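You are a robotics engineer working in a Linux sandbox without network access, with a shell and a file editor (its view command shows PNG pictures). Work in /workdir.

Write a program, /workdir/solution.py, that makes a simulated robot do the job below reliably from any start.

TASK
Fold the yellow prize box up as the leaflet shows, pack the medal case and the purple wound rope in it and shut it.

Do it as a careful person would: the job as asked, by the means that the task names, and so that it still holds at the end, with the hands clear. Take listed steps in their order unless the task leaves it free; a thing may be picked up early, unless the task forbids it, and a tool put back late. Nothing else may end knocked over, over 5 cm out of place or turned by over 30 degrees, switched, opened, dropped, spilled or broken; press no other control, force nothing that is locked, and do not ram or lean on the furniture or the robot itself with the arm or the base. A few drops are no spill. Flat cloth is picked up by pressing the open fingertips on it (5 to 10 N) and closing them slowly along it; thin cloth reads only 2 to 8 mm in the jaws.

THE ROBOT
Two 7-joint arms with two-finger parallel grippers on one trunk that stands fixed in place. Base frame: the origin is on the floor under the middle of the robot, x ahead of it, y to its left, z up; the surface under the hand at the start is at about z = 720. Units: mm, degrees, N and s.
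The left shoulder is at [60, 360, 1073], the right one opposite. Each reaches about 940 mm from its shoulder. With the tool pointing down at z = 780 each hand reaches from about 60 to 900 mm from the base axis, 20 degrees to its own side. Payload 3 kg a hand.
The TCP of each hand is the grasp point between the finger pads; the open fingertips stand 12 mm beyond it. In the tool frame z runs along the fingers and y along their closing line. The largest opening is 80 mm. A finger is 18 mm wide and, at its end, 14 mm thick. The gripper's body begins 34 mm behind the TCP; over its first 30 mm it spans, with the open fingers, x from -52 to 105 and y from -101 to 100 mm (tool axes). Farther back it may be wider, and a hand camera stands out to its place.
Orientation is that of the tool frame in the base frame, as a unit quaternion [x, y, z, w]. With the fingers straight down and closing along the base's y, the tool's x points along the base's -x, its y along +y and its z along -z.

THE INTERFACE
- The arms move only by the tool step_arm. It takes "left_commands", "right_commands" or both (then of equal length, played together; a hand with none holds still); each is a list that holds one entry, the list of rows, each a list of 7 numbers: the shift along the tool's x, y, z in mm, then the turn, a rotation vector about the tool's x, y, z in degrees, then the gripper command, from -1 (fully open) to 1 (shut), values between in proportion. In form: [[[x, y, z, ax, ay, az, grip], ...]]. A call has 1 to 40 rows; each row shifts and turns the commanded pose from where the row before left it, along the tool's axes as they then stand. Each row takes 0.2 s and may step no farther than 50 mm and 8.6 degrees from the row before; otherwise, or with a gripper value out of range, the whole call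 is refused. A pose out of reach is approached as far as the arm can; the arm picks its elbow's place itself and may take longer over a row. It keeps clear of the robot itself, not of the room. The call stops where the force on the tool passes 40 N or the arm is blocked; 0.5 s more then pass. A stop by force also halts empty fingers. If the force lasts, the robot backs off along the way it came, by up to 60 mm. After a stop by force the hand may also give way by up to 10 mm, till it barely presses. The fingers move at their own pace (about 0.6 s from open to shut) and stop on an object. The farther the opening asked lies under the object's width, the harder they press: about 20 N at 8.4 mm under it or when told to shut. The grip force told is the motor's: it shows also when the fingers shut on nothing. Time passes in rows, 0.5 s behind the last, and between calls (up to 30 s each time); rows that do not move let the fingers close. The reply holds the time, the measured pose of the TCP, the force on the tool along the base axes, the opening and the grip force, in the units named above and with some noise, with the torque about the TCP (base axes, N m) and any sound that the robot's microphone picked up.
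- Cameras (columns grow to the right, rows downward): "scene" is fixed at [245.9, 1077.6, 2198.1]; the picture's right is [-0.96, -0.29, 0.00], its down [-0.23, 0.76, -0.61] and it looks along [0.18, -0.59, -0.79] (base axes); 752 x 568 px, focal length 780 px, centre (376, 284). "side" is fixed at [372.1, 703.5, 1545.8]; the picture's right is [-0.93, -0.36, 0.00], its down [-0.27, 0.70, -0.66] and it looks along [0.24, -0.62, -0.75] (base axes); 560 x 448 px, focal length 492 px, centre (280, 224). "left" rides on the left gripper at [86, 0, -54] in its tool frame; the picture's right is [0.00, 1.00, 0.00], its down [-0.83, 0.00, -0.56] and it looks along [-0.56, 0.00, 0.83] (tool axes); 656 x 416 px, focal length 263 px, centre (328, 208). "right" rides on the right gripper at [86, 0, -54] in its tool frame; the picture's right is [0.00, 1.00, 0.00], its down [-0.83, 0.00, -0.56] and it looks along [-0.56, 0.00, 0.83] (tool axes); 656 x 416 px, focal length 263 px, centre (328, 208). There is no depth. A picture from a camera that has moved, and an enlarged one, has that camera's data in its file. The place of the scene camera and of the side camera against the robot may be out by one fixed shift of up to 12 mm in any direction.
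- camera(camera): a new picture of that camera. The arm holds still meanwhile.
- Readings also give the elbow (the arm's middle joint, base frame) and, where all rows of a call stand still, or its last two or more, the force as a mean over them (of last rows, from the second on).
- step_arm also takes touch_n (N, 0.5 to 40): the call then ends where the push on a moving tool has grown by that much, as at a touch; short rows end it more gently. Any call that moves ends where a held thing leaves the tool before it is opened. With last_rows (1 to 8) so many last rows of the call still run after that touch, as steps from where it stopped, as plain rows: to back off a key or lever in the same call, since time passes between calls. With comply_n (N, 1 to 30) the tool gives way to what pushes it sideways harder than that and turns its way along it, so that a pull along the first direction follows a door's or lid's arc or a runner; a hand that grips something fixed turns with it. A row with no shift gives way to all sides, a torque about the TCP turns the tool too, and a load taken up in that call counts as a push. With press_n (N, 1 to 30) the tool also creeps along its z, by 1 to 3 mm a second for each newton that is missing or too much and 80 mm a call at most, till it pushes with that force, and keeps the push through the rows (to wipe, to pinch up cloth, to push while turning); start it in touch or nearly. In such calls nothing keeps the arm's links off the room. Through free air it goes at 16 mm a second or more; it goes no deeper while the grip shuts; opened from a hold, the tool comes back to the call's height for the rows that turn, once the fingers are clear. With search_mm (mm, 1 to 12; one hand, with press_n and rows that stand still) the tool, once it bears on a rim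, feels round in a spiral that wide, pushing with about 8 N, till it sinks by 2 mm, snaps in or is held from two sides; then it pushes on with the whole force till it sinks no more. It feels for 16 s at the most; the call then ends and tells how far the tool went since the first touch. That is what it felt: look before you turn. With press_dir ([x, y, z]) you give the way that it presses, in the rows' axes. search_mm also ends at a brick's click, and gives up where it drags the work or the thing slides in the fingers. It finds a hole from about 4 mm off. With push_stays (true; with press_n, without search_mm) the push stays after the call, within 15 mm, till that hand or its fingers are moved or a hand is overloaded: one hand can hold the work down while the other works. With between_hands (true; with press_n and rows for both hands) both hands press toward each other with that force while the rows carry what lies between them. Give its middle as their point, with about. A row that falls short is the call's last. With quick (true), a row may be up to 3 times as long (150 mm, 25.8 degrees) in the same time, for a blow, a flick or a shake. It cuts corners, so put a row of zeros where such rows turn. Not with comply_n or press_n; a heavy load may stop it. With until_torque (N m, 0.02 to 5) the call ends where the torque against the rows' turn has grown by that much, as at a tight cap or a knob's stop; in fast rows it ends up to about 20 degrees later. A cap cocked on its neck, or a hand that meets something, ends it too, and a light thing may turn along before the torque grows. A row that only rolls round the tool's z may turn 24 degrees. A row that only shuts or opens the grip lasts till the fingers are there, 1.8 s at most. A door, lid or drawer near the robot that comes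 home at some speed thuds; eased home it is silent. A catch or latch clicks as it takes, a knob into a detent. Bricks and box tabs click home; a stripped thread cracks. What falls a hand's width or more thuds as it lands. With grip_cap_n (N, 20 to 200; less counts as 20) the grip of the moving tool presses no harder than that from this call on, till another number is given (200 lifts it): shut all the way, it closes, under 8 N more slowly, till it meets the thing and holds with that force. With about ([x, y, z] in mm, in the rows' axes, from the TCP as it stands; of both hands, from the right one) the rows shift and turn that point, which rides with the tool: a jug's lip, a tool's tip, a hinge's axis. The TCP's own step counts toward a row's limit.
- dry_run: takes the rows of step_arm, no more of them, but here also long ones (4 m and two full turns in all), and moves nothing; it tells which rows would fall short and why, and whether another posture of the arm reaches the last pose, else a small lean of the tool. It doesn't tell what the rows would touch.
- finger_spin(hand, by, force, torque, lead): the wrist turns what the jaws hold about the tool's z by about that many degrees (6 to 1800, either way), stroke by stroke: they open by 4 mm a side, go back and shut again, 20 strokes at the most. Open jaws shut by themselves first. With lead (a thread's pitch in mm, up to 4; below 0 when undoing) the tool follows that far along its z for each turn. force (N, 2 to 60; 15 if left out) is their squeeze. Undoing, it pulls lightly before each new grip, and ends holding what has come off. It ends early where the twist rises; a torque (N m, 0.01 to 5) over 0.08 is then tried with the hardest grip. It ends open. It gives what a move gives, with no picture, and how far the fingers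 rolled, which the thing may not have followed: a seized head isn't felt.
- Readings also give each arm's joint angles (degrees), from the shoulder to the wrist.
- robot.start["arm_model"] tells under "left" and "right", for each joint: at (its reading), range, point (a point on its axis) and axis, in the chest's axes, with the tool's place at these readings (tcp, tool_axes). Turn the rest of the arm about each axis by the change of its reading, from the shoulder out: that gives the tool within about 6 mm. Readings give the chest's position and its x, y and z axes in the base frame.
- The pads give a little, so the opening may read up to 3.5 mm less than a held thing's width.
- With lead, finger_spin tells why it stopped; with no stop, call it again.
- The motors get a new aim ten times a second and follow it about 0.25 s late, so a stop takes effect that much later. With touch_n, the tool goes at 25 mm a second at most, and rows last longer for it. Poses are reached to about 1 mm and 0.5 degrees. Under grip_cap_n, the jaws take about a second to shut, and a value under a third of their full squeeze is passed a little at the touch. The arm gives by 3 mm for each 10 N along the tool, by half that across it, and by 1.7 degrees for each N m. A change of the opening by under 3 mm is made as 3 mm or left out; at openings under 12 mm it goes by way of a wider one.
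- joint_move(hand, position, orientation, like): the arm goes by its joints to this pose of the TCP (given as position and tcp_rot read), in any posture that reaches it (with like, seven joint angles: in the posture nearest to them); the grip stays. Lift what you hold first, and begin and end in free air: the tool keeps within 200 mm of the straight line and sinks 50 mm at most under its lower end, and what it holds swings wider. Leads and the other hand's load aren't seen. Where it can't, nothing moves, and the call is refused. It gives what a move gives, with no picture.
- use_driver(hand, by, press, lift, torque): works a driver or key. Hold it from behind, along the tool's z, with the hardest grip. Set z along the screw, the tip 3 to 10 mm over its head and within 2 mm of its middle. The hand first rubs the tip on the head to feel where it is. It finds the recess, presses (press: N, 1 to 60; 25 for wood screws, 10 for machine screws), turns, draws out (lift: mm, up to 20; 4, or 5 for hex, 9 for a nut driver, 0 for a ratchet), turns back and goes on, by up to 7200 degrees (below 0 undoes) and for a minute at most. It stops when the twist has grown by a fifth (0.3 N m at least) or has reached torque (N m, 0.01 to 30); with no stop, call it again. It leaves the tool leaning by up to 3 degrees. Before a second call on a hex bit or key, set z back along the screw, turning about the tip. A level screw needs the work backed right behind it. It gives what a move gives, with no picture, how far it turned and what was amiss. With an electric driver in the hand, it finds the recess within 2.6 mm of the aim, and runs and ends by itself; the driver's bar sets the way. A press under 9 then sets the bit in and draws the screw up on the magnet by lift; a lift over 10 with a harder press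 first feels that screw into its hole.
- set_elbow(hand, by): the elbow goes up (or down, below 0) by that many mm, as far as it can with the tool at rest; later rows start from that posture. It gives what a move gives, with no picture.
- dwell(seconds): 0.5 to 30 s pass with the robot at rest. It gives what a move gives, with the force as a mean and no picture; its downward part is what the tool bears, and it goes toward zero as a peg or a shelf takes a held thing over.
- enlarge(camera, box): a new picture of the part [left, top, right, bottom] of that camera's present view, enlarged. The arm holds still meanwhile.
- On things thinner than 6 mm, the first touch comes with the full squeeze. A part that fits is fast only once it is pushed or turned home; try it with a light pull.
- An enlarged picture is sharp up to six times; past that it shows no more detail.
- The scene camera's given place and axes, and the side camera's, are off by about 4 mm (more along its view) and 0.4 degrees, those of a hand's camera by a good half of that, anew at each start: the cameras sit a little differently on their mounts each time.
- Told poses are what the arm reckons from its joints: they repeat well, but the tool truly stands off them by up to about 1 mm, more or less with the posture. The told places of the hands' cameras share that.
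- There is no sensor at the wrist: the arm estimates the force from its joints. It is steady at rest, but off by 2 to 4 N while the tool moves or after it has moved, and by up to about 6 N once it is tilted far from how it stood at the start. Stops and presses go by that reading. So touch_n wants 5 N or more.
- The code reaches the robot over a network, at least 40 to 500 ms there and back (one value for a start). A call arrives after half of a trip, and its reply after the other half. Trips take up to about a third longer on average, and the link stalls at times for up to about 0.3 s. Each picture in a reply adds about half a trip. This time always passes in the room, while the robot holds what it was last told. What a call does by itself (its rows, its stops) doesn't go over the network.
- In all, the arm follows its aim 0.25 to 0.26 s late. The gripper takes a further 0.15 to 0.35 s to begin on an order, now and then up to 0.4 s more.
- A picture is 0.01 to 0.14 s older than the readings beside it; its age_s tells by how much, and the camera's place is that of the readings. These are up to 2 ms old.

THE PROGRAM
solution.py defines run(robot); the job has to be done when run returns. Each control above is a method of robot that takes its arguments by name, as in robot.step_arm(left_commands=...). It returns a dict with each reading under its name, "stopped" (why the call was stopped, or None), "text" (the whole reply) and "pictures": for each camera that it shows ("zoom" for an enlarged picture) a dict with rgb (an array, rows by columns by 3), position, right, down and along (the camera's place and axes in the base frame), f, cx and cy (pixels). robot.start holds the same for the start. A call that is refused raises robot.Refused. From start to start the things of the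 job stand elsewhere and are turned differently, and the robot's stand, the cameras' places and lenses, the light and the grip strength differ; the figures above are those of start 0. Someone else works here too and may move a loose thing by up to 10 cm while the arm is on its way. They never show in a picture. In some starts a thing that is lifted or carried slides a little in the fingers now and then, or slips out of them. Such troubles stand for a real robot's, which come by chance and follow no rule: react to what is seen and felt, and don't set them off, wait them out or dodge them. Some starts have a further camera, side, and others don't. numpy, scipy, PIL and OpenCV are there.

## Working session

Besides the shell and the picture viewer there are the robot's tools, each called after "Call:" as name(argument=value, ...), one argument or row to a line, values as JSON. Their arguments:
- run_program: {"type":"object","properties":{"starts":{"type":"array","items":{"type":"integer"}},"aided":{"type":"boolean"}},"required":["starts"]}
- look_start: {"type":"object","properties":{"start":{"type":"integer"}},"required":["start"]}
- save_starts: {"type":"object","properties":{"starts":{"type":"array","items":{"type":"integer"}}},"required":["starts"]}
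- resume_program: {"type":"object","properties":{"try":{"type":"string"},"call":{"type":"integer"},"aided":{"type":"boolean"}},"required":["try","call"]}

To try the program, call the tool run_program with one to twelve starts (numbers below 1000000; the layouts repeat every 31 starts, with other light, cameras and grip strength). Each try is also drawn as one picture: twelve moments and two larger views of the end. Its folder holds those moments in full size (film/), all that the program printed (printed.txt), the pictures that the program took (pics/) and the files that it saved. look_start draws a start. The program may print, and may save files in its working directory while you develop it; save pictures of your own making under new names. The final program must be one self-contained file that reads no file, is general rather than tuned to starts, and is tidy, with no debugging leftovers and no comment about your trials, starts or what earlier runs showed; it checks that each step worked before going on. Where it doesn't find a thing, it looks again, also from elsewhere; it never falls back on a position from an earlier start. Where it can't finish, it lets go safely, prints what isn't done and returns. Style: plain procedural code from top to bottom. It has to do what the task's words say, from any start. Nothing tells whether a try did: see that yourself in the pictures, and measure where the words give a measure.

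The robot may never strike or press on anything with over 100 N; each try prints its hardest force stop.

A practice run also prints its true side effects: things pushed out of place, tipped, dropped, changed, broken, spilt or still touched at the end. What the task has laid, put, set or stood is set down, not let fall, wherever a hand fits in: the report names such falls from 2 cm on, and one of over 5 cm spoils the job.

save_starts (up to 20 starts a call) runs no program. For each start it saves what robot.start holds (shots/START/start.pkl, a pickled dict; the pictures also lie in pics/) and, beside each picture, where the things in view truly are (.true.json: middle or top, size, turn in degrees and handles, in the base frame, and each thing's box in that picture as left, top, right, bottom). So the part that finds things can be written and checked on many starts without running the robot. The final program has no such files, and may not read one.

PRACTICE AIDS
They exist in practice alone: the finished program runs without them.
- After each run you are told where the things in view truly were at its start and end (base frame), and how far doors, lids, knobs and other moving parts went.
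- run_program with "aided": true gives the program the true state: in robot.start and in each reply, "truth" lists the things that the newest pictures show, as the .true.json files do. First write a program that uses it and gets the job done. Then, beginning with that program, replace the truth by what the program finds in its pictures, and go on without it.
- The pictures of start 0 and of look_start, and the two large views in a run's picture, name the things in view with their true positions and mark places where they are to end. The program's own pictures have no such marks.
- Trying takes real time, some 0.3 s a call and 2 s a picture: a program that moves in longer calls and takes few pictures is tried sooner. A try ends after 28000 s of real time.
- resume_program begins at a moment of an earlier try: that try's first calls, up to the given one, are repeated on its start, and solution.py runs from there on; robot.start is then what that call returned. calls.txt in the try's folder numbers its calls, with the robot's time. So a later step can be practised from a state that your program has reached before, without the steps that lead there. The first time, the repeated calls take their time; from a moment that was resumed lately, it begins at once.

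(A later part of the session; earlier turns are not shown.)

```bash
cd /workdir; cat src/b_model.py src/c_vision.py
```

```text
# ---------------------------------------------------------------- the blank

CARD = 2.8
BLANK_MIDDLE = (0, 50, 0)


def blank_panels():
    """Each panel's parent, a point of its crease, the way out from there, and its flat outline."""
    def both_halves(half):
        return half + [(-x, y) for x, y in reversed(half)]

    panels = {
        "floor": (None, None, None, both_halves([(103.2, -55.5), (103.2, 55.5)])),
        "front wall": ("floor", (0, -55.5), (0, -1), both_halves([(100, -55.5), (100, -122.3)])),
        "back wall": ("floor", (0, 55.5), (0, 1), both_halves([(100, 55.5), (100, 122.5)])),
        "lid": ("back wall", (0, 122.5), (0, 1), both_halves([(92, 122.5), (92, 230.2)])),
        "tuck flap": ("lid", (0, 230.2), (0, 1),
                      both_halves([(86.8, 230.2), (86.8, 271), (81.2, 285), (66.5, 290.2)])),
    }
    ear = [(100, 59), (145, 59), (150.8, 64), (150.8, 104.6), (125.4, 118.5), (100, 120)]
    outer = [(103.2, -55.5), (113, -57), (170.3, -57), (170.3, 57), (113, 57), (103.2, 55.5)]
    top = [(170.3, -53), (177.1, -53), (177.1, 53), (170.3, 53)]
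    inner = [(177.1, -53), (241.6, -49.8), (241.6, 49.8), (177.1, 53)]
    wing = [(92, 125), (100, 125.5), (110, 129.6), (125.4, 139.8), (139.3, 155.5), (149.3, 170.5),
            (149.3, 202.8), (92, 222.8)]
    for name, side in SIDES.items():
        for part, parent, outline in (
                ("front ear", "front wall", [(x, -y) for x, y in ear]), ("back ear", "back wall", ear),
                ("outer wall", "floor", outer), ("wall top", name + " outer wall", top),
                ("inner wall", name + " wall top", inner), ("lid wing", "lid", wing)):
            outline = [(side * x, y) for x, y in outline]
            panels[f"{name} {part}"] = (parent, (outline[0][0], 0), (side, 0), outline)
    return panels


PANELS = blank_panels()
CREASES = [name for name in PANELS if name != "floor"]


def folded(state):
    """For each panel, the turn and the shift that take its flat points to the folded ones."""
    places = {"floor": (np.eye(3), np.zeros(3))}
    for name in CREASES:
        parent, crease, out, _ = PANELS[name]
        axes, shift = places[parent]
        pivot = np.array([*crease, CARD / 2])
        fold = turn((out[1], -out[0], 0), state[name])
        places[name] = (axes @ fold, axes @ (pivot - fold @ pivot) + shift)
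    return places


def on_panel(name, x, y, state=None):
    axes, shift = folded(state or box)[name]
    return axes @ [x, y, CARD / 2] + shift


# ---------------------------------------------------------------- pictures

POSE = {"x": 20, "y": 20, "yaw": 10}  # how far a fit may take the box from where it begins
mounts = {hand: np.zeros(6) for hand in SIDES}  # the shift and turn of each camera off its told place


def project(view, points):
    """The pixels at which points of the room show."""
    seen = (points - view["position"]) @ view["axes"].T - mounts[view["hand"]][:3]
    seen = seen + np.cross(np.radians(mounts[view["hand"]][3:]), seen)
    return seen[:, :2] / np.maximum(seen[:, 2:], 5) * view["f"] + view["centre"]


def on_level(view, pixels, height):
    """The places, that high over the table, which show at these pixels."""
    rays = np.c_[(pixels - view["centre"]) / view["f"], np.ones(len(pixels))]
    rays = (rays - np.cross(np.radians(mounts[view["hand"]][3:]), rays)) @ view["axes"]
    eye = view["position"] + mounts[view["hand"]][:3] @ view["axes"]
    return eye[:2] + rays[:, :2] * (TABLE + height - eye[2]) / np.minimum(rays[:, 2:], -0.05)


def table_grid(xs, ys):
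    return np.array([(x, y, TABLE) for x in xs for y in ys])


def sample(image, pixels):
    pixels = pixels.astype(np.float32)
    return cv2.remap(image, pixels[..., 0], pixels[..., 1], cv2.INTER_LINEAR)


def fill(image, pixels, value):
    cv2.fillConvexPoly(image, cv2.convexHull(np.round(pixels * 16).astype(np.int32)), value, shift=4)


def unhidden(view):
    """The part of a picture that no hand hides."""
    clear = np.zeros(view["rgb"].shape[:2], np.float32)
    clear[2:-2, 2:-2] = 1
    for hand in SIDES:
        position, axes = measured(hand)
        gap = jaw_gap(hand) / 2
        parts = [[(x, s * (gap + y), z) for x in (-11, 11) for y, z in ((-2, 14), (-2, -7), (17, 14), (30, -22),
                                                                         (30, -40), (6, -40))] for s in (-1, 1)]
        if hand != view["hand"]:
            parts += [[(x, y, z) for x in (-35, 35) for y in (-105, 105) for z in (-30, -150)],
                      [(x, y, z) for x in (-60, 115) for y in (-30, 30) for z in (-40, -100)],
                      [(x, y, z) for x in (-55, 55) for y in (-55, 55) for z in (-110, -270)]]
        for part in parts:
            points = position + np.array(part) @ axes.T
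            if ((points - view["position"]) @ view["axes"][2]).min() > 10:
                fill(clear, project(view, points), 0)
    return clear


def look(hand):
    """A picture from that hand's camera, balanced so that the table is grey, and sorted by colour."""
    picture = photo(hand)
    rgb = picture["rgb"].astype(np.float32)
    view = {"hand": hand, "rgb": rgb, "position": np.array(picture["position"], float), "f": picture["f"],
            "axes": np.array([picture[name] for name in ("right", "down", "along")], float),
            "centre": np.array([picture["cx"], picture["cy"]]) - 0.5}
    view["clear"] = unhidden(view)
    table = project(view, table_grid(np.arange(440, 710, 8), np.arange(-400, 470, 8)))[None]
    grey = sample(rgb, table)[sample(view["clear"], table) == 1]
    grey = grey[np.ptp(grey, axis=1) < 0.35 * grey.max(1)]
    if len(grey) > 50:
        rgb *= np.median(grey[:, 1:2] / grey, axis=0)
    red, green, blue = rgb.transpose(2, 0, 1)
    view["chroma"] = np.maximum(np.minimum(red, green) - blue, 0)
    view["yellow"] = np.clip((view["chroma"] / (rgb.max(2) + 8) - 0.3) / 0.14, 0, 1)
    view["bluish"] = (blue - green) / (rgb.max(2) + 15)
    neutral = cv2.dilate((view["bluish"] > 0.2).astype(np.uint8), np.ones((3, 3), np.uint8))
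    view["votes"] = ((2 * view["yellow"] - 1) * view["clear"] * (1 - neutral))[::2, ::2].ravel()
    view["weight"] = np.maximum(view["votes"], 0)
    view["shade"] = view["weight"] * np.log(red + green + 10)[::2, ::2].ravel()
    return view


# ---------------------------------------------------------------- finding the box

def faces(view, state):
    """From far to near, each panel's name and its outline, on the face turned to the camera."""
    eye = (view["position"] - in_room((0, 0, 0), state)) @ rz(state["yaw"])
    found = []
    for name, (axes, shift) in folded(state).items():
        top = (eye - shift) @ axes[:, 2] > CARD / 2
        flat = np.c_[PANELS[name][3], np.full(len(PANELS[name][3]), CARD * top)]
        corners = flat @ axes.T + shift
        found.append((-np.linalg.norm(corners.mean(0) - eye), name, flat, corners))
    found.sort(key=lambda face: face[0])
    pixels = project(view, in_room(np.vstack([face[3] for face in found]), state))
    outlines = np.split(pixels, np.cumsum([len(face[3]) for face in found])[:-1])
    return [(name, flat, outline) for (_, name, flat, _), outline in zip(found, outlines)]


def drawn(view, state, step=1):
    """The box as the camera would see it: each pixel holds the number of its panel, or 0."""
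    image = np.zeros(view["clear"][::step, ::step].shape, np.uint8)
    for number, (_, _, outline) in enumerate(faces(view, state), 1):
        fill(image, outline / step, number)
    return image


def likeness(views, state):
    """How well a state covers the yellow in the pictures, with an even shade on each panel."""
    total = 0
    for view in views:
        panel = drawn(view, state, 2).ravel()
        inside = np.flatnonzero(panel)
        weight, shade = (np.bincount(panel[inside], view[name][inside]) for name in ("weight", "shade"))
        spread = (view["shade"][inside] ** 2 / (view["weight"][inside] + 1e-6)).sum()
        spread -= (shade ** 2 / (weight + 1e-6)).sum()
        total += view["votes"][inside].sum() - 2 * spread
    return total


def climb(views, state, steps):
    """Change the named parts of a state by these steps, then by finer ones, while it gets more alike."""
    best = likeness(views, state)
    for scale in (1, 0.5, 0.25):
        better = True
        while better:
            better = False
            for name, step in steps.items():
                for sign in (-1, 1):
                    trial = {**state, name: state[name] + sign * step * scale}
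                    score = likeness(views, trial)
                    if score > best + 1:
                        state, best, better = trial, score, True
    return state


def sweep_creases(views, state, creases):
    for name in creases:
        least = -30 if "ear" in name or "lid" in name or name == "tuck flap" else 0
        most = 95 if name in ("lid", "back wall") else 125
        trials = [state] + [{**state, name: float(angle)} for angle in range(least, most + 1, 5)]
        state = max(trials, key=lambda trial: likeness(views, trial) - 0.05 * abs(trial[name] - state[name]))
    return state


def search_table(views, state):
    """Try the box at every yaw over the largest patch of yellow."""
    def middle(view, mask):
        return on_level(view, np.argwhere(mask * view["clear"])[::5, ::-1], 0).mean(0)

    patches = []
    for view in views:
        count, patch, sizes, _ = cv2.connectedComponentsWithStats((view["yellow"] > 0.5).astype(np.uint8))
        if count > 1:
            patches.append((sizes[1:, 4].max(), view, patch == 1 + sizes[1:, 4].argmax()))
    if not patches:
        return state
    _, view, patch = max(patches, key=lambda entry: entry[0])
    target = middle(view, patch)
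    trials = []
    for yaw in range(-180, 180, 10):
        trial = {**state, "x": target[0], "y": target[1], "yaw": float(yaw)}
        for _ in range(2):
            mask = drawn(view, trial) > 0
            if (mask * view["clear"]).any():
                trial["x"], trial["y"] = np.array([trial["x"], trial["y"]]) + target - middle(view, mask)
        trials.append(trial)
    trials.sort(key=lambda trial: -likeness(views, trial))
    trials = [climb(views, trial, {"x": 10, "y": 10, "yaw": 5}) for trial in trials[:3]]
    return max(trials, key=lambda trial: likeness(views, trial))


def match_edges(view, state, reach):
    """Look for the yellow's rim across the box's outline.

    Returns, for each panel, points of its outline with the pixels found and their normals, and
    how many points were looked for.
    """
    panel = drawn(view, state).astype(np.float32)
    clear = cv2.erode(view["clear"], np.ones((2 * reach + 3,) * 2, np.uint8))
    offsets = np.arange(-reach - 1, reach + 1.1, 0.5)
    matches, wanted = {}, 0
    for number, (name, flat, outline) in enumerate(faces(view, state), 1):
        way, flat_way = np.roll(outline, -1, 0) - outline, np.roll(flat, -1, 0) - flat
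        lengths = np.linalg.norm(way, axis=1)
        places = [(k, part) for k, length in enumerate(lengths) for part in np.arange(3, length - 2, 3) / length]
        if not places:
            continue
        edge, part = np.array([k for k, _ in places]), np.array([[part] for _, part in places])
        pixels, points = outline[edge] + part * way[edge], flat[edge] + part * flat_way[edge]
        normals = way[edge, ::-1] * [1, -1] / lengths[edge, None]
        normals *= np.sign(((pixels - outline.mean(0)) * normals).sum(1, keepdims=True))
        across = pixels[:, None] + normals[:, None] * offsets[:, None]
        panels = sample(panel, across)
        rim = ((panels[:, offsets >= 2] == 0).all(1) & (panels[:, offsets == -1.5] == number).all(1)
               & (sample(clear, pixels[None])[0] == 1))
        chroma = sample(view["chroma"], across)
        drop = np.maximum(chroma[:, :-4] - chroma[:, 4:], 0) * (1 - sample(view["yellow"], across + 2.5 * normals[:, None])[:, 2:-2])
        near = np.abs(offsets[2:-2] - offsets[2:-2][drop.argmax(1)][:, None]) <= 1.5
        drop = np.maximum(chroma[:, :-4] - chroma[:, 4:], 0) ** 2 * near
        found = pixels + normals * ((drop @ offsets[2:-2]) / (drop.sum(1) + 1e-6))[:, None]
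        good = rim & (drop.max(1) > 10 ** 2)
        wanted += rim.sum()
        if good.any():
            matches[name] = (points[good], found[good], normals[good])
    return matches, wanted


def edge_errors(views, matches, state):
    places = folded(state)
    errors = [np.zeros(0)]
    for view, found in zip(views, matches):
        if found:
            points = np.vstack([flat @ places[name][0].T + places[name][1] for name, (flat, _, _) in found.items()])
            pixels, normals = (np.vstack([match[k] for match in found.values()]) for k in (1, 2))
            errors.append(((project(view, in_room(points, state)) - pixels) * normals).sum(1))
    return np.concatenate(errors)


def fit_outline(views, state, slack, with_mounts=False):
    """Fit the state's parts, each within about its slack, to the box's outline in the pictures.

    Returns the state and the share of the outline that lies where it says.
    """
    start = np.array([state[name] for name in slack])
    spread = np.r_[list(slack.values()), ([2.5] * 3 + [0.25] * 3) * 2 * with_mounts]
    change = np.zeros(len(spread))
    before = dict(mounts)

    def changed(change):
        for hand, shift in zip(SIDES, (change * spread)[len(slack):].reshape(-1, 6)):
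            mounts[hand] = before[hand] + shift
        return {**state, **dict(zip(slack, start + (change * spread)[:len(slack)]))}

    for reach in (6, 4, 3):
        matches, wanted = zip(*(match_edges(view, changed(change), reach) for view in views))

        def errors(change):
            off = edge_errors(views, matches, changed(change))
            return np.r_[0.25 * reach * np.arctan(off / (0.3 * reach)), change]

        change = least_squares(errors, change, method="lm", xtol=1e-4, ftol=1e-4).x
    state = changed(change)
    return state, (np.abs(edge_errors(views, matches, state)) < 1.5).sum() / max(sum(wanted), 60)


def fit_box(views, state, creases):
    pose = {"x": 8, "y": 8, "yaw": 4}
    state = sweep_creases(views, climb(views, state, pose), creases)
    if creases:
        state = climb(views, sweep_creases(views, climb(views, state, pose), creases), dict.fromkeys(creases, 4))
    slack = {name: 3.0 if name in creases else 0.7 for name in CREASES if name in creases or 10 < state[name] != 90}
    fitted, share = fit_outline(views, state, {**POSE, **slack})
    return {**state, **{name: fitted[name] for name in (*POSE, *creases)}}, share


def locate_box(hands, creases):
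    """Find the box from where the hands are. Returns whether it was made out."""
    views = [look(hand) for hand in hands]
    state, share = fit_box(views, box, creases)
    if share < 0.8:
        state, share = max((state, share), fit_box(views, search_table(views, box), creases), key=lambda fit: fit[1])
    if share < 0.6:
        state, share = fit_box(views, state, [name for name in CREASES if name in creases or box[name] != 90])
        if share < 0.75:
            return False
    box.update(state)
    return True


# ---------------------------------------------------------------- looking

def viewpoint(hand, yaw=80, distance=200, height=320):
    """A waypoint from which the hand's camera looks down on the box from its own side."""
    side = SIDES[hand]
    middle = np.clip(in_room(BLANK_MIDDLE if box["back wall"] < 45 else (0, 20, 0))[:2], [420, -130], [600, 150])
    place = middle - distance * unit(side * yaw)
    place[1] = middle[1] - side * max(abs(place[1] - middle[1]), 150)
    return over_table(place, height, side * yaw, 80)


def go_to_viewpoints(*stand):
    hover({hand: viewpoint(hand, *stand) for hand in SIDES})
    for hand in SIDES:
        change_posture(hand, viewpoint(hand, *stand), ELBOW_OUT)


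def survey(*creases):
    """Lift the hands to their viewpoints; find the box anew, with the angles of these creases."""
    rise(SIDES, 150 if box["back wall"] < 25 else 270)
    for stand in ((80, 200, 320), (60, 260, 400), (100, 170, 400)):
        go_to_viewpoints(*stand)
        if locate_box(SIDES, creases):
            return
    raise Miss("the box is not to be seen")


def go_to_side_viewpoints(x=220, y=-40, z=240, lean=70):
    hover({hand: tips(side * x, y, z, hand_axes(-90, lean, 0, side), 80) for hand, side in SIDES.items()})


def survey_from_sides(*creases):
    """The same for hands that are held level; the back wall and the lid are always measured."""
    hover({hand: tips(side * 230, -6, max(measured_tips(hand)[2], 130), hand_axes(-90, 86, 0, side), 80)
           for hand, side in SIDES.items()})
    for stand in ((), (290, -70, 300, 65), (250, 0, 300, 55)):
        go_to_side_viewpoints(*stand)
        if locate_box(SIDES, ("lid", "back wall", *creases)):
            return
    raise Miss("the box is not to be seen")


def find_table_edge(views):
    """The x at which the bright table top begins."""
    xs, ys = np.arange(240, 520, 2), np.arange(-300, 301, 10)
    steps = []
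    for view in views:
        pixels = project(view, table_grid(xs, ys)).reshape(len(xs), len(ys), 2)
        bright = np.log(sample(view["rgb"][..., 2], pixels) + 20)
        usable = sample(view["clear"] * (view["yellow"] < 0.9), pixels) == 1
        steps.append(np.minimum(bright[4:] - bright[:-4], 0.5) * usable[4:] * usable[:-4])
    return float(xs[2 + np.hstack(steps).sum(1).argmax()])


def first_look():
    """Find the blank, use it to true up the cameras, and note the items. Returns the table's edge."""
    rise(SIDES, 300)
    for height in (320, 400, 360):
        go_to_viewpoints(80, 200, height)
        views = [look(hand) for hand in SIDES]
        box.update(search_table(views, box))
        for stand in ((105, 170, 250), (20, 250, 280), (60, 200, 320)):
            hover({hand: viewpoint(hand, *stand) for hand in SIDES})
            views += [look(hand) for hand in SIDES]
        state, share = fit_outline(views, climb(views, box, {"x": 4, "y": 4, "yaw": 2}), POSE, with_mounts=True)
        if share > 0.8:
            box.update(state)
            share_out_items(views)
            return find_table_edge(views)
        mounts.update({hand: np.zeros(6) for hand in SIDES})
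    raise Miss("the views of the blank do not agree")
```

```bash
cd /workdir; cat src/d_fold.py
```

```text
# ---------------------------------------------------------------- sliding the blank

def slide_blank(middle, yaw):
    """Slide the flat blank under two fingertips till its middle is at that place, at that yaw."""
    goal = np.array([*middle, TABLE]) - rz(yaw) @ [0, 20, 0]
    for _ in range(20):
        pivot = in_room((0, 30, 0))
        turning = wrap(yaw - box["yaw"])
        if np.linalg.norm(goal - pivot) < 15 and abs(turning) < 6:
            return
        way = np.array([*middle, TABLE]) - in_room(BLANK_MIDDLE)
        turning = 0 if np.linalg.norm(way) > 60 else np.clip(1.1 * turning, -56, 56)
        way = np.array([*middle, TABLE]) - rz(box["yaw"] + turning) @ [0, 20, 0] - pivot

        def finger(side, height):
            swing = rz(-turning / 2)
            axes = swing @ turn((1, 0, 0), 15 * side) @ DOWN
            return pivot + swing @ [0, -115 * side, height] - 12 * axes[:, 2], axes, 0

        try:
            hover({hand: finger(side, 80) for hand, side in SIDES.items()})
            move_both({hand: [finger(side, 25), slowly(finger(side, 10), 30), slowly(finger(side, 4.5), 6)]
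                       for hand, side in SIDES.items()}, wait=1)
            move_both({hand: [(pivot + way * part + rz(turning * part) @ (aim[hand][0] - pivot),
                               rz(turning * part) @ aim[hand][1]) for part in np.linspace(0, 1, 7)[1:]]
                       for hand in SIDES}, speed=35, spin=15, wait=1)
        except Miss:
            pass
        survey()
    raise Miss("the blank does not slide to the work place")


def front_wall_y():
    return on_panel("front wall", 0, -105)[1]


def carry_blank(x, y, yaw):
    """Take the blank by its front wall and slide it to that place and yaw."""
    for _ in range(4):
        turning = wrap(yaw - box["yaw"])
        if np.hypot(x - box["x"], y - box["y"]) < 10 and abs(turning) < 5:
            return
        axes = hand_axes(-90)
        pivot = in_room(BLANK_MIDDLE)
        way = in_room(BLANK_MIDDLE, {"x": x, "y": y, "yaw": yaw}) - pivot
        try:
            hover({"left": tips(-30, front_wall_y(), 110, axes, 40), "right": over_table((480, -330), 320, 60)})
            move("left", tips(-30, front_wall_y(), 45, axes))
            pinch("left", 200)
            position, axes, _ = aim["left"]
            move("left", [(pivot + way * part + rz(turning * part) @ (position - pivot) + [0, 0, 1.5],
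                            rz(turning * part) @ axes) for part in np.linspace(0, 1, 7)], speed=90)
            move("left", shifted("left", z=-1.5))
            box.update(x=x, y=y, yaw=yaw)
        except Miss:
            pass
        set_jaws("left", 40)
        survey("front wall")
    raise Miss("the blank does not follow its front wall")


# ---------------------------------------------------------------- folding flaps

FINGERTIP = np.array([(x, y, z) for y in (-13, 13) for x, z in ((-9, -2), (9, -2), (-7, 0), (7, 0))])


def pinch(hand, force, waypoint=(None, None)):
    """Shut the jaws on card, and make sure that it is between them."""
    move(hand, (*waypoint[:2], 0), speed=20, wait=6, grip_cap_n=force)
    if jaw_gap(hand) < 1.2:
        raise Miss(f"the {hand} hand pinched nothing")


def hold_flat(hand, x, y, axes, opening, force):
    """Hold flat card down under the open fingertips."""
    z = CARD - min((axes @ [a, b, 0])[2] for a in (-8, 8) for b in (-opening / 2 - 13, opening / 2 + 13))
    move(hand, [tips(x, y, z + 18, axes, opening), slowly(tips(x, y, z + 3, axes), 30),
                slowly(tips(x, y, z - force / 3.5, axes), 6)], wait=2)


def against_flap(crease, out, length, axes, angle, overlap):
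    """Where the shut fingertips bear on a flap raised by that angle, reaching in over its edge."""
    corners = FINGERTIP @ axes.T
    up = np.array([0, 0, 1.0])
    normal = out * sin(angle) - up * cos(angle)
    radial = out * cos(angle) + up * sin(angle)
    edge = crease + up * CARD / 2 + radial * length
    down = axes[:, 2]
    if down @ normal > 0:
        face = np.cross(np.cross(down, out), down)
        face /= np.linalg.norm(face)
        return edge + normal * CARD / 2 * (angle > 45) + down * overlap - face * (corners @ face).min()
    depth = corners @ normal
    weight = np.exp((depth.min() - depth) / 1.5)
    corner = weight @ corners / weight.sum()
    corner += normal * (depth.min() - corner @ normal)
    return edge - radial * overlap + normal * CARD / 2 - out * (corner @ out) - up * corner[2]


def peel_flap(hand, crease, out, length, axes, hold, force, top, tilt):
    """Push the shut fingers against a flat flap's cut edge, and lift it by friction."""
    def beyond_edge(gap, z):
        return tips(*(crease + out * (length + 13 + gap))[:2], z, axes, 0)

    move(hand, [beyond_edge(6, 20), slowly(beyond_edge(6, 3), 30)])
    move(hand, slowly(beyond_edge(6, -4), 6), touch_n=5)
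    level = measured_tips(hand)[2] + 0.3
    if level > 2:
        raise Miss("the finger came down on the card")
    inward = along(hand, -out)
    move(hand, beyond_edge(6, level), speed=15)
    hold()
    for _ in range(4):
        move(hand, beyond_edge(2, level), speed=15)
        stay(hand, 6, press_n=force, press_dir=inward)
        offset = (measured_tips(hand) - crease) @ out - 13 - length
        if offset < -9:
            raise Miss("the finger missed the flap's edge")
        arc = []
        for angle in (2, 4, 7, 10, 14, 18, 22, 26, 30, *range(35, top + 1, 5)):
            leant = turn((-out[1], out[0], 0), np.interp(length * sin(angle), [3, 22], [0, tilt])) @ axes
            point = against_flap(crease, out, length, leant, angle, CARD / 2) + out * offset
            arc.append(tips(point[0], point[1], point[2] + level, leant, 0))
        move(hand, arc, speed=35, wait=2, press_n=force, press_dir=inward)
        overshoot = (in_box(arc[-1][0]) - in_box(aim[hand][0])) @ out
        move(hand, shifted(hand, *out * (length * (1 - cos(top)) + 8 + max(overshoot, 0))), speed=60)
        if overshoot < 6:
            return
        move(hand, [beyond_edge(6, 20), slowly(beyond_edge(6, 3), 30), slowly(beyond_edge(6, level), 6)],
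             speed=60)


def fold_flap(hand, crease, out, length, axes_at, start, final, overlap, creep):
    """Push a raised flap well past upright, so that it springs back to about upright."""
    def at(angle, reach):
        return tips(*against_flap(crease, out, length, axes_at(angle), angle, reach), axes_at(angle), 0)

    def forward(angle):
        return at(angle, min(overlap + creep * max(0, angle - 112), length * sin(min(angle, 90)) - 5))

    start = min(start, max(start - 8, 15))
    position, axes, _ = forward(start)
    clear = rz(box["yaw"]) @ out * 8
    move(hand, [(position + 2 * clear + [0, 0, 40], axes, 0), (position + clear + [0, 0, 12],),
                slowly((position + clear, None, None), 30)])
    move(hand, [forward(angle) for angle in (*np.arange(start, final, 5), final)], speed=50, wait=27)
    move(hand, [at(angle, overlap + creep * (final - 112)) for angle in np.arange(final, 79, -5)], speed=50)
    move(hand, shifted(hand, *out * 15))


def back_off(hand, x=0, y=0, z=0):
    """After a miss, draw a hand away along the box's axes."""
    take_aim(hand)
    try:
        move(hand, shifted(hand, x, y, z), speed=60)
    except Miss:
        pass


FRONT_EARS = ("left front ear", "right front ear")


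def raise_front_wall():
    crease, out = np.array([55, -55.5, 0]), np.array([0, -1.0, 0])
    holding = hand_axes(-180, 0, 18)
    for _ in range(12):
        if box["front wall"] > 83:
            return
        try:
            if box["front wall"] < 12:
                hover({"left": tips(-20, 8, 60, holding, 80), "right": tips(55, -145, 60, hand_axes(-90), 0)})
                peel_flap("right", crease, out, 66.8, hand_axes(-90),
                          lambda: hold_flat("left", -20, 8, holding, 80, 21), force=8, top=45, tilt=20)
            else:
                pushing = hand_axes(0, 0, -27)
                hover({"left": tips(-20, 38, 90, holding, 80), "right": tips(55, -150, 110, pushing, 0)})
                hold_flat("left", -20, 38, holding, 80, 21)
                fold_flap("right", crease, out, 66.8, lambda angle: pushing, box["front wall"],
                          final=158, overlap=10, creep=0.25)
        except Miss:
            back_off("right", y=-40)
        survey("front wall", *(FRONT_EARS if box["front wall"] >= 12 else ()))
    raise Miss("the front wall does not stand")


def fold_back_ear(side):
    worker, holder = hands_for(side)
    ear = worker + " back ear"
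    crease, out = np.array([100.0 * side, 84, 0]), np.array([side, 0.0, 0])
    holding = hand_axes(-90, -14, 0, side)

    def hold():
        hold_flat(holder, -55 * side, 100, holding, 40, 15)

    for _ in range(8):
        if box[ear] > 84:
            return
        try:
            hover({holder: tips(-55 * side, 100, 80, holding, 40), worker: tips(170 * side, 84, 80, hand_axes(), 0)})
            if box[ear] < 13:
                peel_flap(worker, crease, out, 50, hand_axes(), hold, force=7, top=50, tilt=10)
            else:
                hold()
                fold_flap(worker, crease, out, 50,
                          lambda angle: hand_axes(0, np.interp(angle, [90, 150], [0, 12]), 0, side),
                          box[ear], final=158, overlap=8, creep=0.15)
        except Miss:
            back_off(worker, x=40 * side)
        survey(ear)
    raise Miss(f"the {ear} does not stand")


def over_front_wall(side):
    """Where the hand that steadies the front wall waits while the hand at that side works."""
    return tips(-40 * side, front_wall_y(), 110, hand_axes(-90, -15, -4, side), 40)


def pinch_front_wall(side):
    holder = hands_for(side)[1]
    axes = hand_axes(-90, -15, -4, side)
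    move(holder, tips(-30 * side, front_wall_y(), 44, axes))
    pinch(holder, 30, tips(-30 * side, -58.3, 44, axes))


def fold_front_ear(side):
    worker, holder = hands_for(side)
    ear = worker + " front ear"

    def at(angle, z=42):
        stand_off = CARD / 2 + 9 * abs(sin(angle)) + 13 * abs(cos(angle))
        x, y = np.array([100, -58.3]) + 32 * unit(angle) + stand_off * unit(angle - 90)
        return tips(side * x, y, z, hand_axes(90, 10, 0, side), 0)

    for _ in range(4):
        if box[ear] > 82:
            return
        try:
            hover({holder: over_front_wall(side), worker: at(-50, 110)})
            pinch_front_wall(side)
            move(worker, [at(angle) for angle in (*range(-50, 158, 10), 158)], speed=50, wait=20)
            move(worker, [at(angle) for angle in range(150, 69, -10)] + [at(70, 100)], speed=60)
        except Miss:
            back_off(worker, z=60)
        set_jaws(holder, 50)
        survey(ear, "front wall")
    raise Miss(f"the {ear} does not stay in")


# ---------------------------------------------------------------- the side walls

def at_side(side, point, lean, opening):
    """Fingertips at a point (out from the middle, up) of the box's cross section, jaws along X."""
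    return tips(side * point[0], -5, point[1], hand_axes(0, lean, 0, side), opening)


def under_side_flap(side, angle, lean, opening, overlap, gap=0):
    """The edge of the side flap, raised by that angle, lies on the back of the inner finger."""
    edge = np.array([103.2, CARD / 2]) + (137.3 + gap) * unit(angle)
    return at_side(side, edge - overlap * unit(90 - lean) + (opening / 2 + 13.5) * unit(-lean), lean, opening)


def on_inner_wall(side, outer, bend, reach, lean, opening):
    """The inner fingertip bears on the inner wall, which is bent over from the outer wall."""
    point = (np.array([103.2, CARD / 2]) + 67.1 * unit(outer) + 6.8 * unit(outer + bend / 2)
             + reach * unit(outer + bend) + 8.9 * unit(outer + bend - 90))
    return at_side(side, point - 6 * unit(90 - lean) + (opening / 2 + 6.5) * unit(-lean), lean, opening)


def crease_side_flap(side):
    """Tip the blank up, get a finger under the side flap and bend it till it stays off the table."""
    worker, holder = hands_for(side)
    wall = worker + " outer wall"

    def under(angle, gap=0):
        return under_side_flap(side, angle, 30, 0, 9, gap)

    for _ in range(5):
        if box[wall] > 15:
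            return
        try:
            hover({holder: over_front_wall(side), worker: under(25, 50)})
            pinch_front_wall(side)
            low = aim[holder][0]
            move_both({holder: (low + [0, 0, 48],), worker: under(9, 25)}, speed=50)
            move(worker, under(11, 2.5), speed=30)
            move_both({holder: [(low + [0, 0, 30],), (low,)], worker: [under(11, 2.5), under(11)]}, speed=30)
            move(worker, [under(angle, np.interp(angle, [11, 30], [0, 0.5])) for angle in (*range(15, 61, 5), 62)],
                 speed=50, wait=5)
            move(worker, [under(angle) for angle in (55, 45, 35, 25)] + [under(20, 15)], speed=60)
        except Miss:
            back_off(worker, x=40 * side)
            back_off(holder, z=min(0, 44 - measured_tips(holder)[2]))
        set_jaws(holder, 50)
        survey(wall, "front wall")
    raise Miss(f"the {wall} does not stay off the table")


def raise_back_wall(side):
    """Take the back ear at that side, swing the back wall up by it, and keep hold of it."""
    holder = hands_for(side)[0]
    ear = holder + " back ear"

    def at(angle, opening):
        state = {**box, "back wall": angle, ear: 90}
        axes = turn((1, 0, 0), angle) @ hand_axes(0, 0, 64)
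        return tips(*on_panel(ear, side * 132.6, 95, state), axes, opening)

    start = box["back wall"]
    change_posture(holder, viewpoint(holder), ELBOW_UP)
    position, axes, _ = at(start, 30)
    hover({holder: [tips(110 * side, 0, 150, hand_axes(), 30), (position + [0, 0, 60], axes)]})
    move(holder, (position,))
    pinch(holder, 200)
    move(holder, [at(angle, 0) for angle in (*np.arange(start + 5, 86, 5), 88)])
    box["back wall"] = 88


def roll_side_wall(side):
    """Stand the side flap up and turn its inner wall down over the two ears."""
    worker = hands_for(side)[0]
    start = min(box[worker + " outer wall"], 30)
    hover({worker: under_side_flap(side, 38, 25, 50, 18, 50)})
    move(worker, under_side_flap(side, start, 25, 50, 18, 22))
    move(worker, [under_side_flap(side, angle, 25, 50, 18) for angle in np.arange(start + 2, 66, 5)]
         + [on_inner_wall(side, angle, 0, 55, 25, 50) for angle in range(70, 91, 5)], speed=60)
    move(worker, [on_inner_wall(side, 90, bend, np.interp(bend, [0, 90], [55, 42]),
                                np.interp(bend, [30, 90], [25, 20]), 50) for bend in range(10, 91, 10)], speed=50)
    move(worker, at_side(side, (90, 28), 20, 50), speed=40)
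    move(worker, at_side(side, (90, 28), 18, 36), speed=30, wait=2)


def latch_side_wall(side):
    """Squeeze the rolled wall lightly, and rock the palm on its top till its tabs click into the floor."""
    worker = hands_for(side)[0]
    clicks = link["clicks"]
    move(worker, at_side(side, (90, 29), -12, None), speed=30, spin=20)
    move(worker, at_side(side, (103, 29), -12, 0), speed=15, wait=5, grip_cap_n=200)
    move(worker, at_side(side, (100, 27), 0, None), speed=30, spin=15)
    set_jaws(worker, 6.5)
    for _ in range(10):
        clicked = link["clicks"] > clicks
        height = measured_tips(worker)[2]
        try:
            move(worker, [tips(100 * side, -5, height, hand_axes(0, 0, pitch)) for pitch in (8, -8, 0)],
                 spin=15, wait=1, press_n=26)
        except Miss:
            pass
        if clicked:
            stay(worker, 6, press_n=2)
            box.update({"front wall": 88, "back wall": 86, worker + " front ear": 90, worker + " back ear": 90,
                        worker + " outer wall": 90, worker + " wall top": 90, worker + " inner wall": 90})
            return
    raise Miss(f"the tabs of the {worker} wall do not click")


def withdraw(side):
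    """Let go of the wall or ear at that side and take the hand out of the other one's way."""
    hand = hands_for(side)[0]
    set_jaws(hand, 30)
    position, axes, _ = aim[hand]
    move(hand, [(position - 60 * axes[:, 2],), tips(200 * side, -20, 150, hand_axes())])


def build_first_side(table_edge):
    raise_back_wall(-1)
    if box["x"] < table_edge + 45:
        way = table_edge + 55 - box["x"]
        move("left", (aim["left"][0] + [way, 0, 0],), speed=40)
        box["x"] += way
    locate_box(("right",), ("back wall",))
    roll_side_wall(1)
    withdraw(-1)
    latch_side_wall(1)
    pinch("right", 200)
    way = max(540, table_edge + 110) - box["x"]
    move("right", [shifted("right", z=2), (aim["right"][0] + [way, 0, 2],), (aim["right"][0] + [way, 0, 0],)], speed=80)
    box["x"] += way
    withdraw(1)
    survey("back wall", "left outer wall")


def build_second_side():
    hover({"right": [tips(100, -40, 200, hand_axes(), 30), tips(100, -5, 110, hand_axes())]})
    move("right", tips(100, -5, 32, hand_axes()))
    pinch("right", 30)
    locate_box(("left",), ("back wall",))
    roll_side_wall(-1)
    withdraw(1)
    latch_side_wall(-1)
    withdraw(-1)
    survey("back wall")
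```

```bash
cd /workdir; cat src/e_pack.py src/f_shut.py src/g_main.py
```

```text
# ---------------------------------------------------------------- the medal case and the rope

MEDAL, ROPE = "medal case", "purple wound rope"
HAND_FOR = {MEDAL: "right", ROPE: "left"}
PARKING = {"right": np.array([600, -310]), "left": np.array([610, 405])}  # clear of where the blank turns
items = {}  # for each item, the place to grip it and the direction of its length


def patches_of(mask):
    """The pixels of the largest patches in a mask."""
    _, patch = cv2.connectedComponents(cv2.morphologyEx(mask.astype(np.uint8), cv2.MORPH_CLOSE, np.ones((5, 5))))
    sizes = np.bincount(patch[mask], minlength=1)
    return [np.argwhere((patch == number) & mask)[:, ::-1] for number in np.argsort(-sizes)[:12] if sizes[number] > 60]


def spot_medal(view):
    """The middle and heading of a blue oblong that holds a red ribbon and a golden disc."""
    red, green, blue = view["rgb"].transpose(2, 0, 1)
    ribbon = red > 1.7 * np.maximum(green, blue) + 5
    for pixels in patches_of((cv2.blur(view["bluish"], (3, 3)) > 0.13) & (view["clear"] > 0)):
        middle, sides, heading = cv2.minAreaRect(on_level(view, pixels, 14).astype(np.float32))
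        if 40 < min(sides) < 72 and 60 < max(sides) < 95:
            inside = np.zeros(red.shape, np.uint8)
            fill(inside, pixels, 1)
            if ribbon[inside > 0].mean() > 0.02 and view["yellow"][inside > 0].mean() > 0.04:
                return np.array(middle), heading + 90 * (sides[1] > sides[0])
    return None


def spot_rope(view):
    """The middle of a blue winding with purple handles at one end, and its heading from these."""
    red, green, blue = cv2.blur(view["rgb"], (3, 3)).transpose(2, 0, 1)
    purple = red - green > 0.15 * blue + 3
    for pixels in patches_of((cv2.blur(view["bluish"], (3, 3)) > 0.22) & (view["clear"] > 0)):
        places = on_level(view, pixels, 22)
        handle = purple[pixels[:, 1], pixels[:, 0]]
        sides = cv2.minAreaRect(places.astype(np.float32))[1]
        if 0.12 < handle.mean() < 0.7 and 40 < min(sides) < 85 and 90 < max(sides) < 180:
            winding = np.median(places[~handle], axis=0)
            for _ in range(3):
                winding = places[~handle & (np.linalg.norm(places - winding, axis=1) < 42)].mean(0)
            way = winding - places[handle].mean(0)
            return winding, np.degrees(np.arctan2(way[1], way[0]))
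    return None


def note_item(item, views):
    """Note an item's place as the nearest of the cameras that show it sees it."""
    spot = spot_medal if item == MEDAL else spot_rope
    seen = [(np.linalg.norm(view["position"][:2] - found[0]), found) for view in views
            if (found := spot(view)) and 280 < found[0][0] < 880 and abs(found[0][1]) < 680]
    if seen:
        items[item] = min(seen, key=lambda entry: entry[0])[1]


def share_out_items(views):
    """Note both items, and give each to the hand on its side."""
    for item in HAND_FOR:
        note_item(item, views)
    if len(items) == 2:
        HAND_FOR.update(zip(sorted(items, key=lambda item: items[item][0][1]), ("right", "left")))


def find_item(item):
    """Look down on an item from close by; where it isn't there, look the table over from high up."""
    hand = HAND_FOR[item]
    for x, y in ((450, 300), (520, 420), (420, 200), (580, 300), (450, 300), (520, 420)):
        if item not in items:
            rise(SIDES, 270)
            hover({each: over_table((x, -side * y), 400, 0, 80) for each, side in SIDES.items()})
            note_item(item, [look(each) for each in SIDES])
        if item in items:
            place = items.pop(item)[0]
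            if SIDES[hand] * place[1] > 150:
                continue
            by_lid = box["back wall"] > 25 and np.linalg.norm(in_box([*place, TABLE])) < 230
            hover({hand: over_table(place, 250 if by_lid else 150, 0, 80)})
            note_item(item, [look(hand)])
            if item in items and np.linalg.norm(items[item][0] - place) < 35:
                return
    raise Miss(f"the {item} is not to be seen")


def lies_in_box(item):
    place, heading = items[item]
    reach = (28 if item == MEDAL else 62) * unit(heading)
    ends = in_box([[*place + reach, TABLE], [*place - reach, TABLE]])
    return bool((np.abs(ends[:, :2]) < [95, 58]).all())


def grip_across(item):
    """Take an item across its width. Returns the hand's yaw."""
    hand = HAND_FOR[item]
    yaw = wrap(items[item][1], -10 * SIDES[hand], 180)
    place = items[item][0]
    hover({hand: over_table(place, 60, yaw, 80)})
    if move(hand, over_table(place, 5, yaw), touch_n=8):
        raise Miss(f"a finger came down on the {item}")
    shut_on(item, 45, 62)
    return yaw


def grip_rope_by_its_winding():
    """Take the rope from one side by the two ends of its winding, so that the jaws close along it."""
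    hand = HAND_FOR[ROPE]
    place, heading = items[ROPE]
    yaw = wrap(heading + 90, 0, 180)
    hover({hand: over_table(place - 44 * unit(yaw), 60, yaw, 80)})
    if move(hand, over_table(place - 44 * unit(yaw), 4.5, yaw), touch_n=8):
        raise Miss("a finger came down on the rope")
    move(hand, over_table(place - 29 * unit(yaw), 4.5, yaw), speed=20)
    shut_on(ROPE, 54, 68)


def shut_on(item, least, most):
    hand = HAND_FOR[item]
    set_jaws(hand, 0, wait=6, grip_cap_n=200)
    if not least < jaw_gap(hand) < most:
        raise Miss(f"the {item} is not in the jaws")


def holds_item(hand):
    return aim[hand][2] == 0 and jaw_gap(hand) > 30


def put_away(item):
    """Let go of an item; if it is still in the air, set it down beside the box first."""
    hand = HAND_FOR[item]
    take_aim(hand)
    if holds_item(hand) and measured_tips(hand)[2] > 14:
        place = aim[hand][0][:2]
        if box["back wall"] > 45 and abs(measured_tips(hand)[0]) < 260:
            rise([hand], 105)
            place = PARKING[hand]
            move(hand, (np.r_[place, aim[hand][0][2]],))
        move(hand, (np.r_[place, TABLE + 14],), touch_n=5)
    let_go_of(item)


def let_go_of(item):
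    hand = HAND_FOR[item]
    set_jaws(hand, 80, wait=4)
    rise([hand], 120)


def park(item):
    """Set an item down out of the way, lengthwise from the robot."""
    hand = HAND_FOR[item]
    goal = PARKING[hand]
    for _ in range(6):
        find_item(item)
        place = items[item][0]
        if place[0] > goal[0] - 25 and (place[1] - goal[1]) * np.sign(goal[1]) > -20:
            return
        try:
            yaw = grip_across(item)
            move(hand, [over_table(place, 22, yaw), over_table(goal, 22, 0)])
            move(hand, slowly(over_table(goal, 2, 0), 12), touch_n=5)
        except Miss:
            pass
        items[item] = (aim[hand][0][:2], 0)
        put_away(item)
    raise Miss(f"the {item} is still in the way")


def blank_lies_near(place):
    x, y, _ = in_box([*place, TABLE])
    return any(cv2.pointPolygonTest(np.float32(outline), (x, y), True) > -75 for *_, outline in PANELS.values())


def make_room(work_place):
    """Park both items; one whose place the blank covers waits till the blank is at the work place."""
    later = [item for item, hand in HAND_FOR.items() if blank_lies_near(PARKING[hand])]
    for item in HAND_FOR:
        if item not in later:
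            park(item)
    survey()
    if later:
        slide_blank(work_place, box["yaw"])
        for item in later:
            park(item)
        survey()


def pack(item):
    hand = HAND_FOR[item]
    side = SIDES[hand]
    y = -8 if item == MEDAL else -35
    for _ in range(6):
        find_item(item)
        if lies_in_box(item):
            hover({hand: viewpoint(hand)})
            return
        try:
            if item == MEDAL:
                grip_across(item)
            else:
                grip_rope_by_its_winding()
            move(hand, [shifted(hand, z=18), tips(280 * side, -35, 22, hand_axes()),
                        tips(230 * side, -35, 92, hand_axes()), tips(0, y, 92, hand_axes())])
            move(hand, [tips(0, y, 40, hand_axes()), slowly(tips(0, y, 15, hand_axes()), 10)], touch_n=6)
            if measured_tips(hand)[2] > 36:
                raise Miss(f"the {item} does not go down into the box")
            let_go_of(item)
            move(hand, shifted(hand, y=-30))
            items[item] = (in_room((0, 0, 0))[:2], 0)
        except Miss:
            put_away(item)
            items[item] = (aim[hand][0][:2], 0)
        survey("back wall")
    raise Miss(f"the {item} is not in the box")


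# ---------------------------------------------------------------- shutting the lid

LID_HINGE = np.array([55.5, 68.4])  # Y and Z
LID_LENGTH = 107.7


def from_side(side, x, point, roll, opening):
    """A level hand that points in from that side, its fingertips at x and at a point (Y, Z)."""
    return tips(side * x, point[0], point[1], turn((1, 0, 0), roll) @ hand_axes(-90, 90, 0, side), opening)


def forward(angle):
    """The direction (Y, Z) that leans that far from upright toward the front."""
    return unit(angle + 90)


def lid_lean():
    """How far the lid's far crease has come forward from upright, the back wall's lean included."""
    y, z = on_panel("lid", 0, 230.2)[1:] - LID_HINGE
    return np.degrees(np.arctan2(-y, z))


def over_wall(side, x, z):
    return tips(side * x, -6, z, hand_axes(-90, 86, 0, side), 70)


def hold_wall_down(side):
    hand = hands_for(side)[0]
    hover({hand: [over_wall(side, 200, 100), over_wall(side, 130, 88)]})
    move(hand, [over_wall(side, 97, 84), slowly(over_wall(side, 97, 80), 15)])
    stay(hand, 8, press_n=25, push_stays=True, press_dir=along(hand, [0, 0, -1.0]))


def release_wall(side):
    hand = hands_for(side)[0]
    move(hand, [over_wall(side, 97, 88), over_wall(side, 200, 100)])


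def turn_hands_level():
    """Bring both hands in level from the sides, and true up their cameras for that posture."""
    hover({hand: tips(side * 300, -80, 300, hand_axes(), 80) for hand, side in SIDES.items()})
    for hand, side in SIDES.items():
        change_posture(hand, from_side(side, 280, (-60, 260), 0, 80), HAND_LEVEL)
    go_to_side_viewpoints()
    views = [look(hand) for hand in SIDES]
    state, _ = fit_box(views, box, ("lid", "back wall"))
    if np.hypot(state["x"] - box["x"], state["y"] - box["y"]) < 8:
        state.update({name: box[name] for name in POSE})
        box.update(fit_outline(views, state, {"x": 0.5, "y": 0.5, "yaw": 0.2, "back wall": 3, "lid": 1.5}, True)[0])
    else:
        survey_from_sides()


def fold_wing(side):
    """Sweep the lid's wing round with the front finger and squeeze it against the lid."""
    worker = hands_for(side)[0]
    wing = worker + " lid wing"

    def sweep(angle, radius=35, behind=0):
        x, y = np.array([92, 55.5]) + radius * unit(-angle) + (CARD / 2 + 7 * abs(cos(angle))) * unit(90 - angle)
        return from_side(side, x, (y + 47 + behind, 130), 0, 80)

    for _ in range(4):
        if box[wing] > 84:
            return
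        behind = 6 + max(4, on_panel("lid", 0, 190)[1] - LID_HINGE[0])
        try:
            hold_wall_down(-side)
            hover({worker: sweep(0, 90, behind)})
            move(worker, sweep(0, 35, behind))
            move(worker, [sweep(angle) for angle in range(0, 141, 10)], speed=60)
            x, y, _ = measured_tips(worker) * [side, 1, 1]
            move(worker, [from_side(side, x, (max(57 - opening / 2, y - 40 + opening / 2), 130), 0, opening)
                          for opening in (70, 60, 50, 40, 30, 22, 15, 8)], speed=40, wait=15)
            move(worker, [from_side(side, x, (57 - opening / 2, 130), 0, opening) for opening in (20, 40, 60, 80)]
                 + [from_side(side, 130, (17, 130), 0, 80)], speed=50)
        except Miss:
            set_jaws(worker, 80)
            back_off(worker, x=80 * side)
        release_wall(-side)
        survey_from_sides(wing)
    raise Miss(f"the {wing} does not stay in")


def crease_tuck_flap():
    def at(angle, opening, x=66):
        crease = LID_HINGE + LID_LENGTH * forward(lid_lean())
        return from_side(-1, x, crease + 42 * forward(lid_lean() + angle), lid_lean() + angle, opening)

    for _ in range(3):
        start = box["tuck flap"]
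        if start > 30:
            return
        try:
            hold_wall_down(1)
            hover({"left": at(start, 30, 140)})
            move("left", at(start, 30))
            pinch("left", 30)
            move("left", [at(angle, 0) for angle in (*np.arange(start, 86, 10), 86)], wait=10)
            move("left", [at(angle, 0) for angle in (76, 66, 56, 45)])
            box["tuck flap"] = 43
        except Miss:
            pass
        set_jaws("left", 24)
        back_off("left", x=-70)
        release_wall(1)
        survey_from_sides("tuck flap")
    raise Miss("the tuck flap does not stay bent")


def behind_lid(lid):
    return LID_HINGE + (LID_LENGTH - 42) * forward(lid) + CARD / 2 * forward(lid - 90)


def astride_lid(lid, tuck, x=64, clear=0):
    """One finger behind the lid and one on the tuck flap: the waypoint, and the hand's roll."""
    on_tuck = (LID_HINGE + LID_LENGTH * forward(lid) + 34 * forward(lid + tuck)
               + CARD / 2 * forward(lid + tuck - 90))
    span = on_tuck - behind_lid(lid)
    roll = wrap(np.degrees(np.arctan2(-span[0], span[1])) - 90)
    middle = behind_lid(lid) + span / 2 + (9 + clear) * forward(roll)
    return from_side(-1, x, middle, roll, min(80, np.linalg.norm(span))), roll


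def on_lid(lid, roll, opening):
    return from_side(-1, 64, behind_lid(lid) + opening / 2 * forward(roll + 90) + 9 * forward(roll), roll, opening)


def tuck_lid_in():
    """Squeeze the tuck flap under the lid, bring the lid down till the flap is inside, and push on."""
    lid, tuck = lid_lean(), box["tuck flap"]
    hold_wall_down(1)
    hover({"left": astride_lid(lid, tuck, 140, 10)[0]})
    move("left", [astride_lid(lid, tuck, 64, 10)[0], slowly(astride_lid(lid, tuck)[0], 30)])
    move("left", [astride_lid(*angles)[0] for angles in zip(np.linspace(lid + 2, max(lid + 2, 21), 10),
                                                            np.linspace(tuck + 7, 113, 10))],
         speed=15, spin=10, wait=3)
    move("left", [astride_lid(angle, 113)[0] for angle in range(65, int(max(lid, 21)), -5)][::-1],
         speed=40, spin=20, wait=1)
    (_, _, opening), roll = astride_lid(65, 113)
    move("left", [on_lid(65 + k, roll - 3 * k, opening + 6 * k) for k in range(1, 6)], speed=15, wait=3)
    move("left", [on_lid(angle, 0, 80) for angle in (72, 75, 80)], speed=30)
    move("left", [on_lid(angle, 0, 80) for angle in (85, 88)], speed=20, wait=5)


def press_lid():
    axes = hand_axes(-90, 15, 0, -1)
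    hover({"left": [tips(-60, -40, 160, hand_axes(-90, 45, 0, -1), 0), tips(0, -40, 110, axes)]})
    move("left", tips(0, -40, 84, axes))
    move("left", slowly(tips(0, -40, 66, axes), 8), touch_n=9)
    stay("left", 10)
    move("left", [tips(0, -40, 120, axes), tips(-150, -40, 160, hand_axes(-90, 45, 0, -1))])


def shut_lid():
    for _ in range(3):
        if lid_lean() < 75:
            try:
                tuck_lid_in()
                move("left", shifted("left", z=60))
                box.update({"lid": 87, "tuck flap": 90})
            except Miss:
                set_jaws("left", 80)
            back_off("left", x=-100)
            release_wall(1)
            survey_from_sides("tuck flap")
        if lid_lean() >= 75:
            press_lid()
            survey_from_sides()
        if lid_lean() > 87.5:
            return
    raise Miss("the lid does not stay shut")


# ---------------------------------------------------------------- the job

def connect(robot):
    link.update(robot=robot, reply=robot.start, clicks=0)
    box.update({name: 0.0 for name in CREASES}, x=490.0, y=20.0, yaw=-90.0)
    for hand in SIDES:
        aim[hand] = (*measured(hand), 80)


def fold_box():
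    table_edge = first_look()
    work_place = (max(480, table_edge + 120), 60)
    make_room(work_place)
    slide_blank(work_place, 0)
    raise_front_wall()
    carry_blank(max(440, table_edge + 70), 45, -90)
    for side in (1, -1):
        fold_back_ear(side)
    for side in (1, -1):
        fold_front_ear(side)
    for side in (1, -1):
        crease_side_flap(side)
    carry_blank(min(box["x"], 455), box["y"], -90)
    build_first_side(table_edge)
    build_second_side()


def pack_box():
    pack(MEDAL)
    pack(ROPE)


def shut_box():
    turn_hands_level()
    fold_wing(1)
    fold_wing(-1)
    crease_tuck_flap()
    shut_lid()


def let_go():
    """Set down or release whatever the hands hold, and lift them clear."""
    for item, hand in HAND_FOR.items():
        try:
            take_aim(hand)
            if holds_item(hand):
                put_away(item)
            if measured_tips(hand)[2] < 200:
                set_jaws(hand, min(80, jaw_gap(hand) + 20))
                move(hand, (aim[hand][0] - 80 * aim[hand][1][:, 2],), speed=60)
                rise([hand], 270)
        except (Miss, link["robot"].Refused) as trouble:
            print(f"The {hand} hand could not be lifted clear: {trouble}.")


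def run(robot):
    connect(robot)
    steps = {"folding the box": fold_box, "packing it": pack_box, "shutting it": shut_box}
    try:
        for name, step in list(steps.items()):
            step()
            del steps[name]
    except (Miss, robot.Refused) as trouble:
        print(f"Not done: {', '.join(steps)} ({trouble}).")
        let_go()
```

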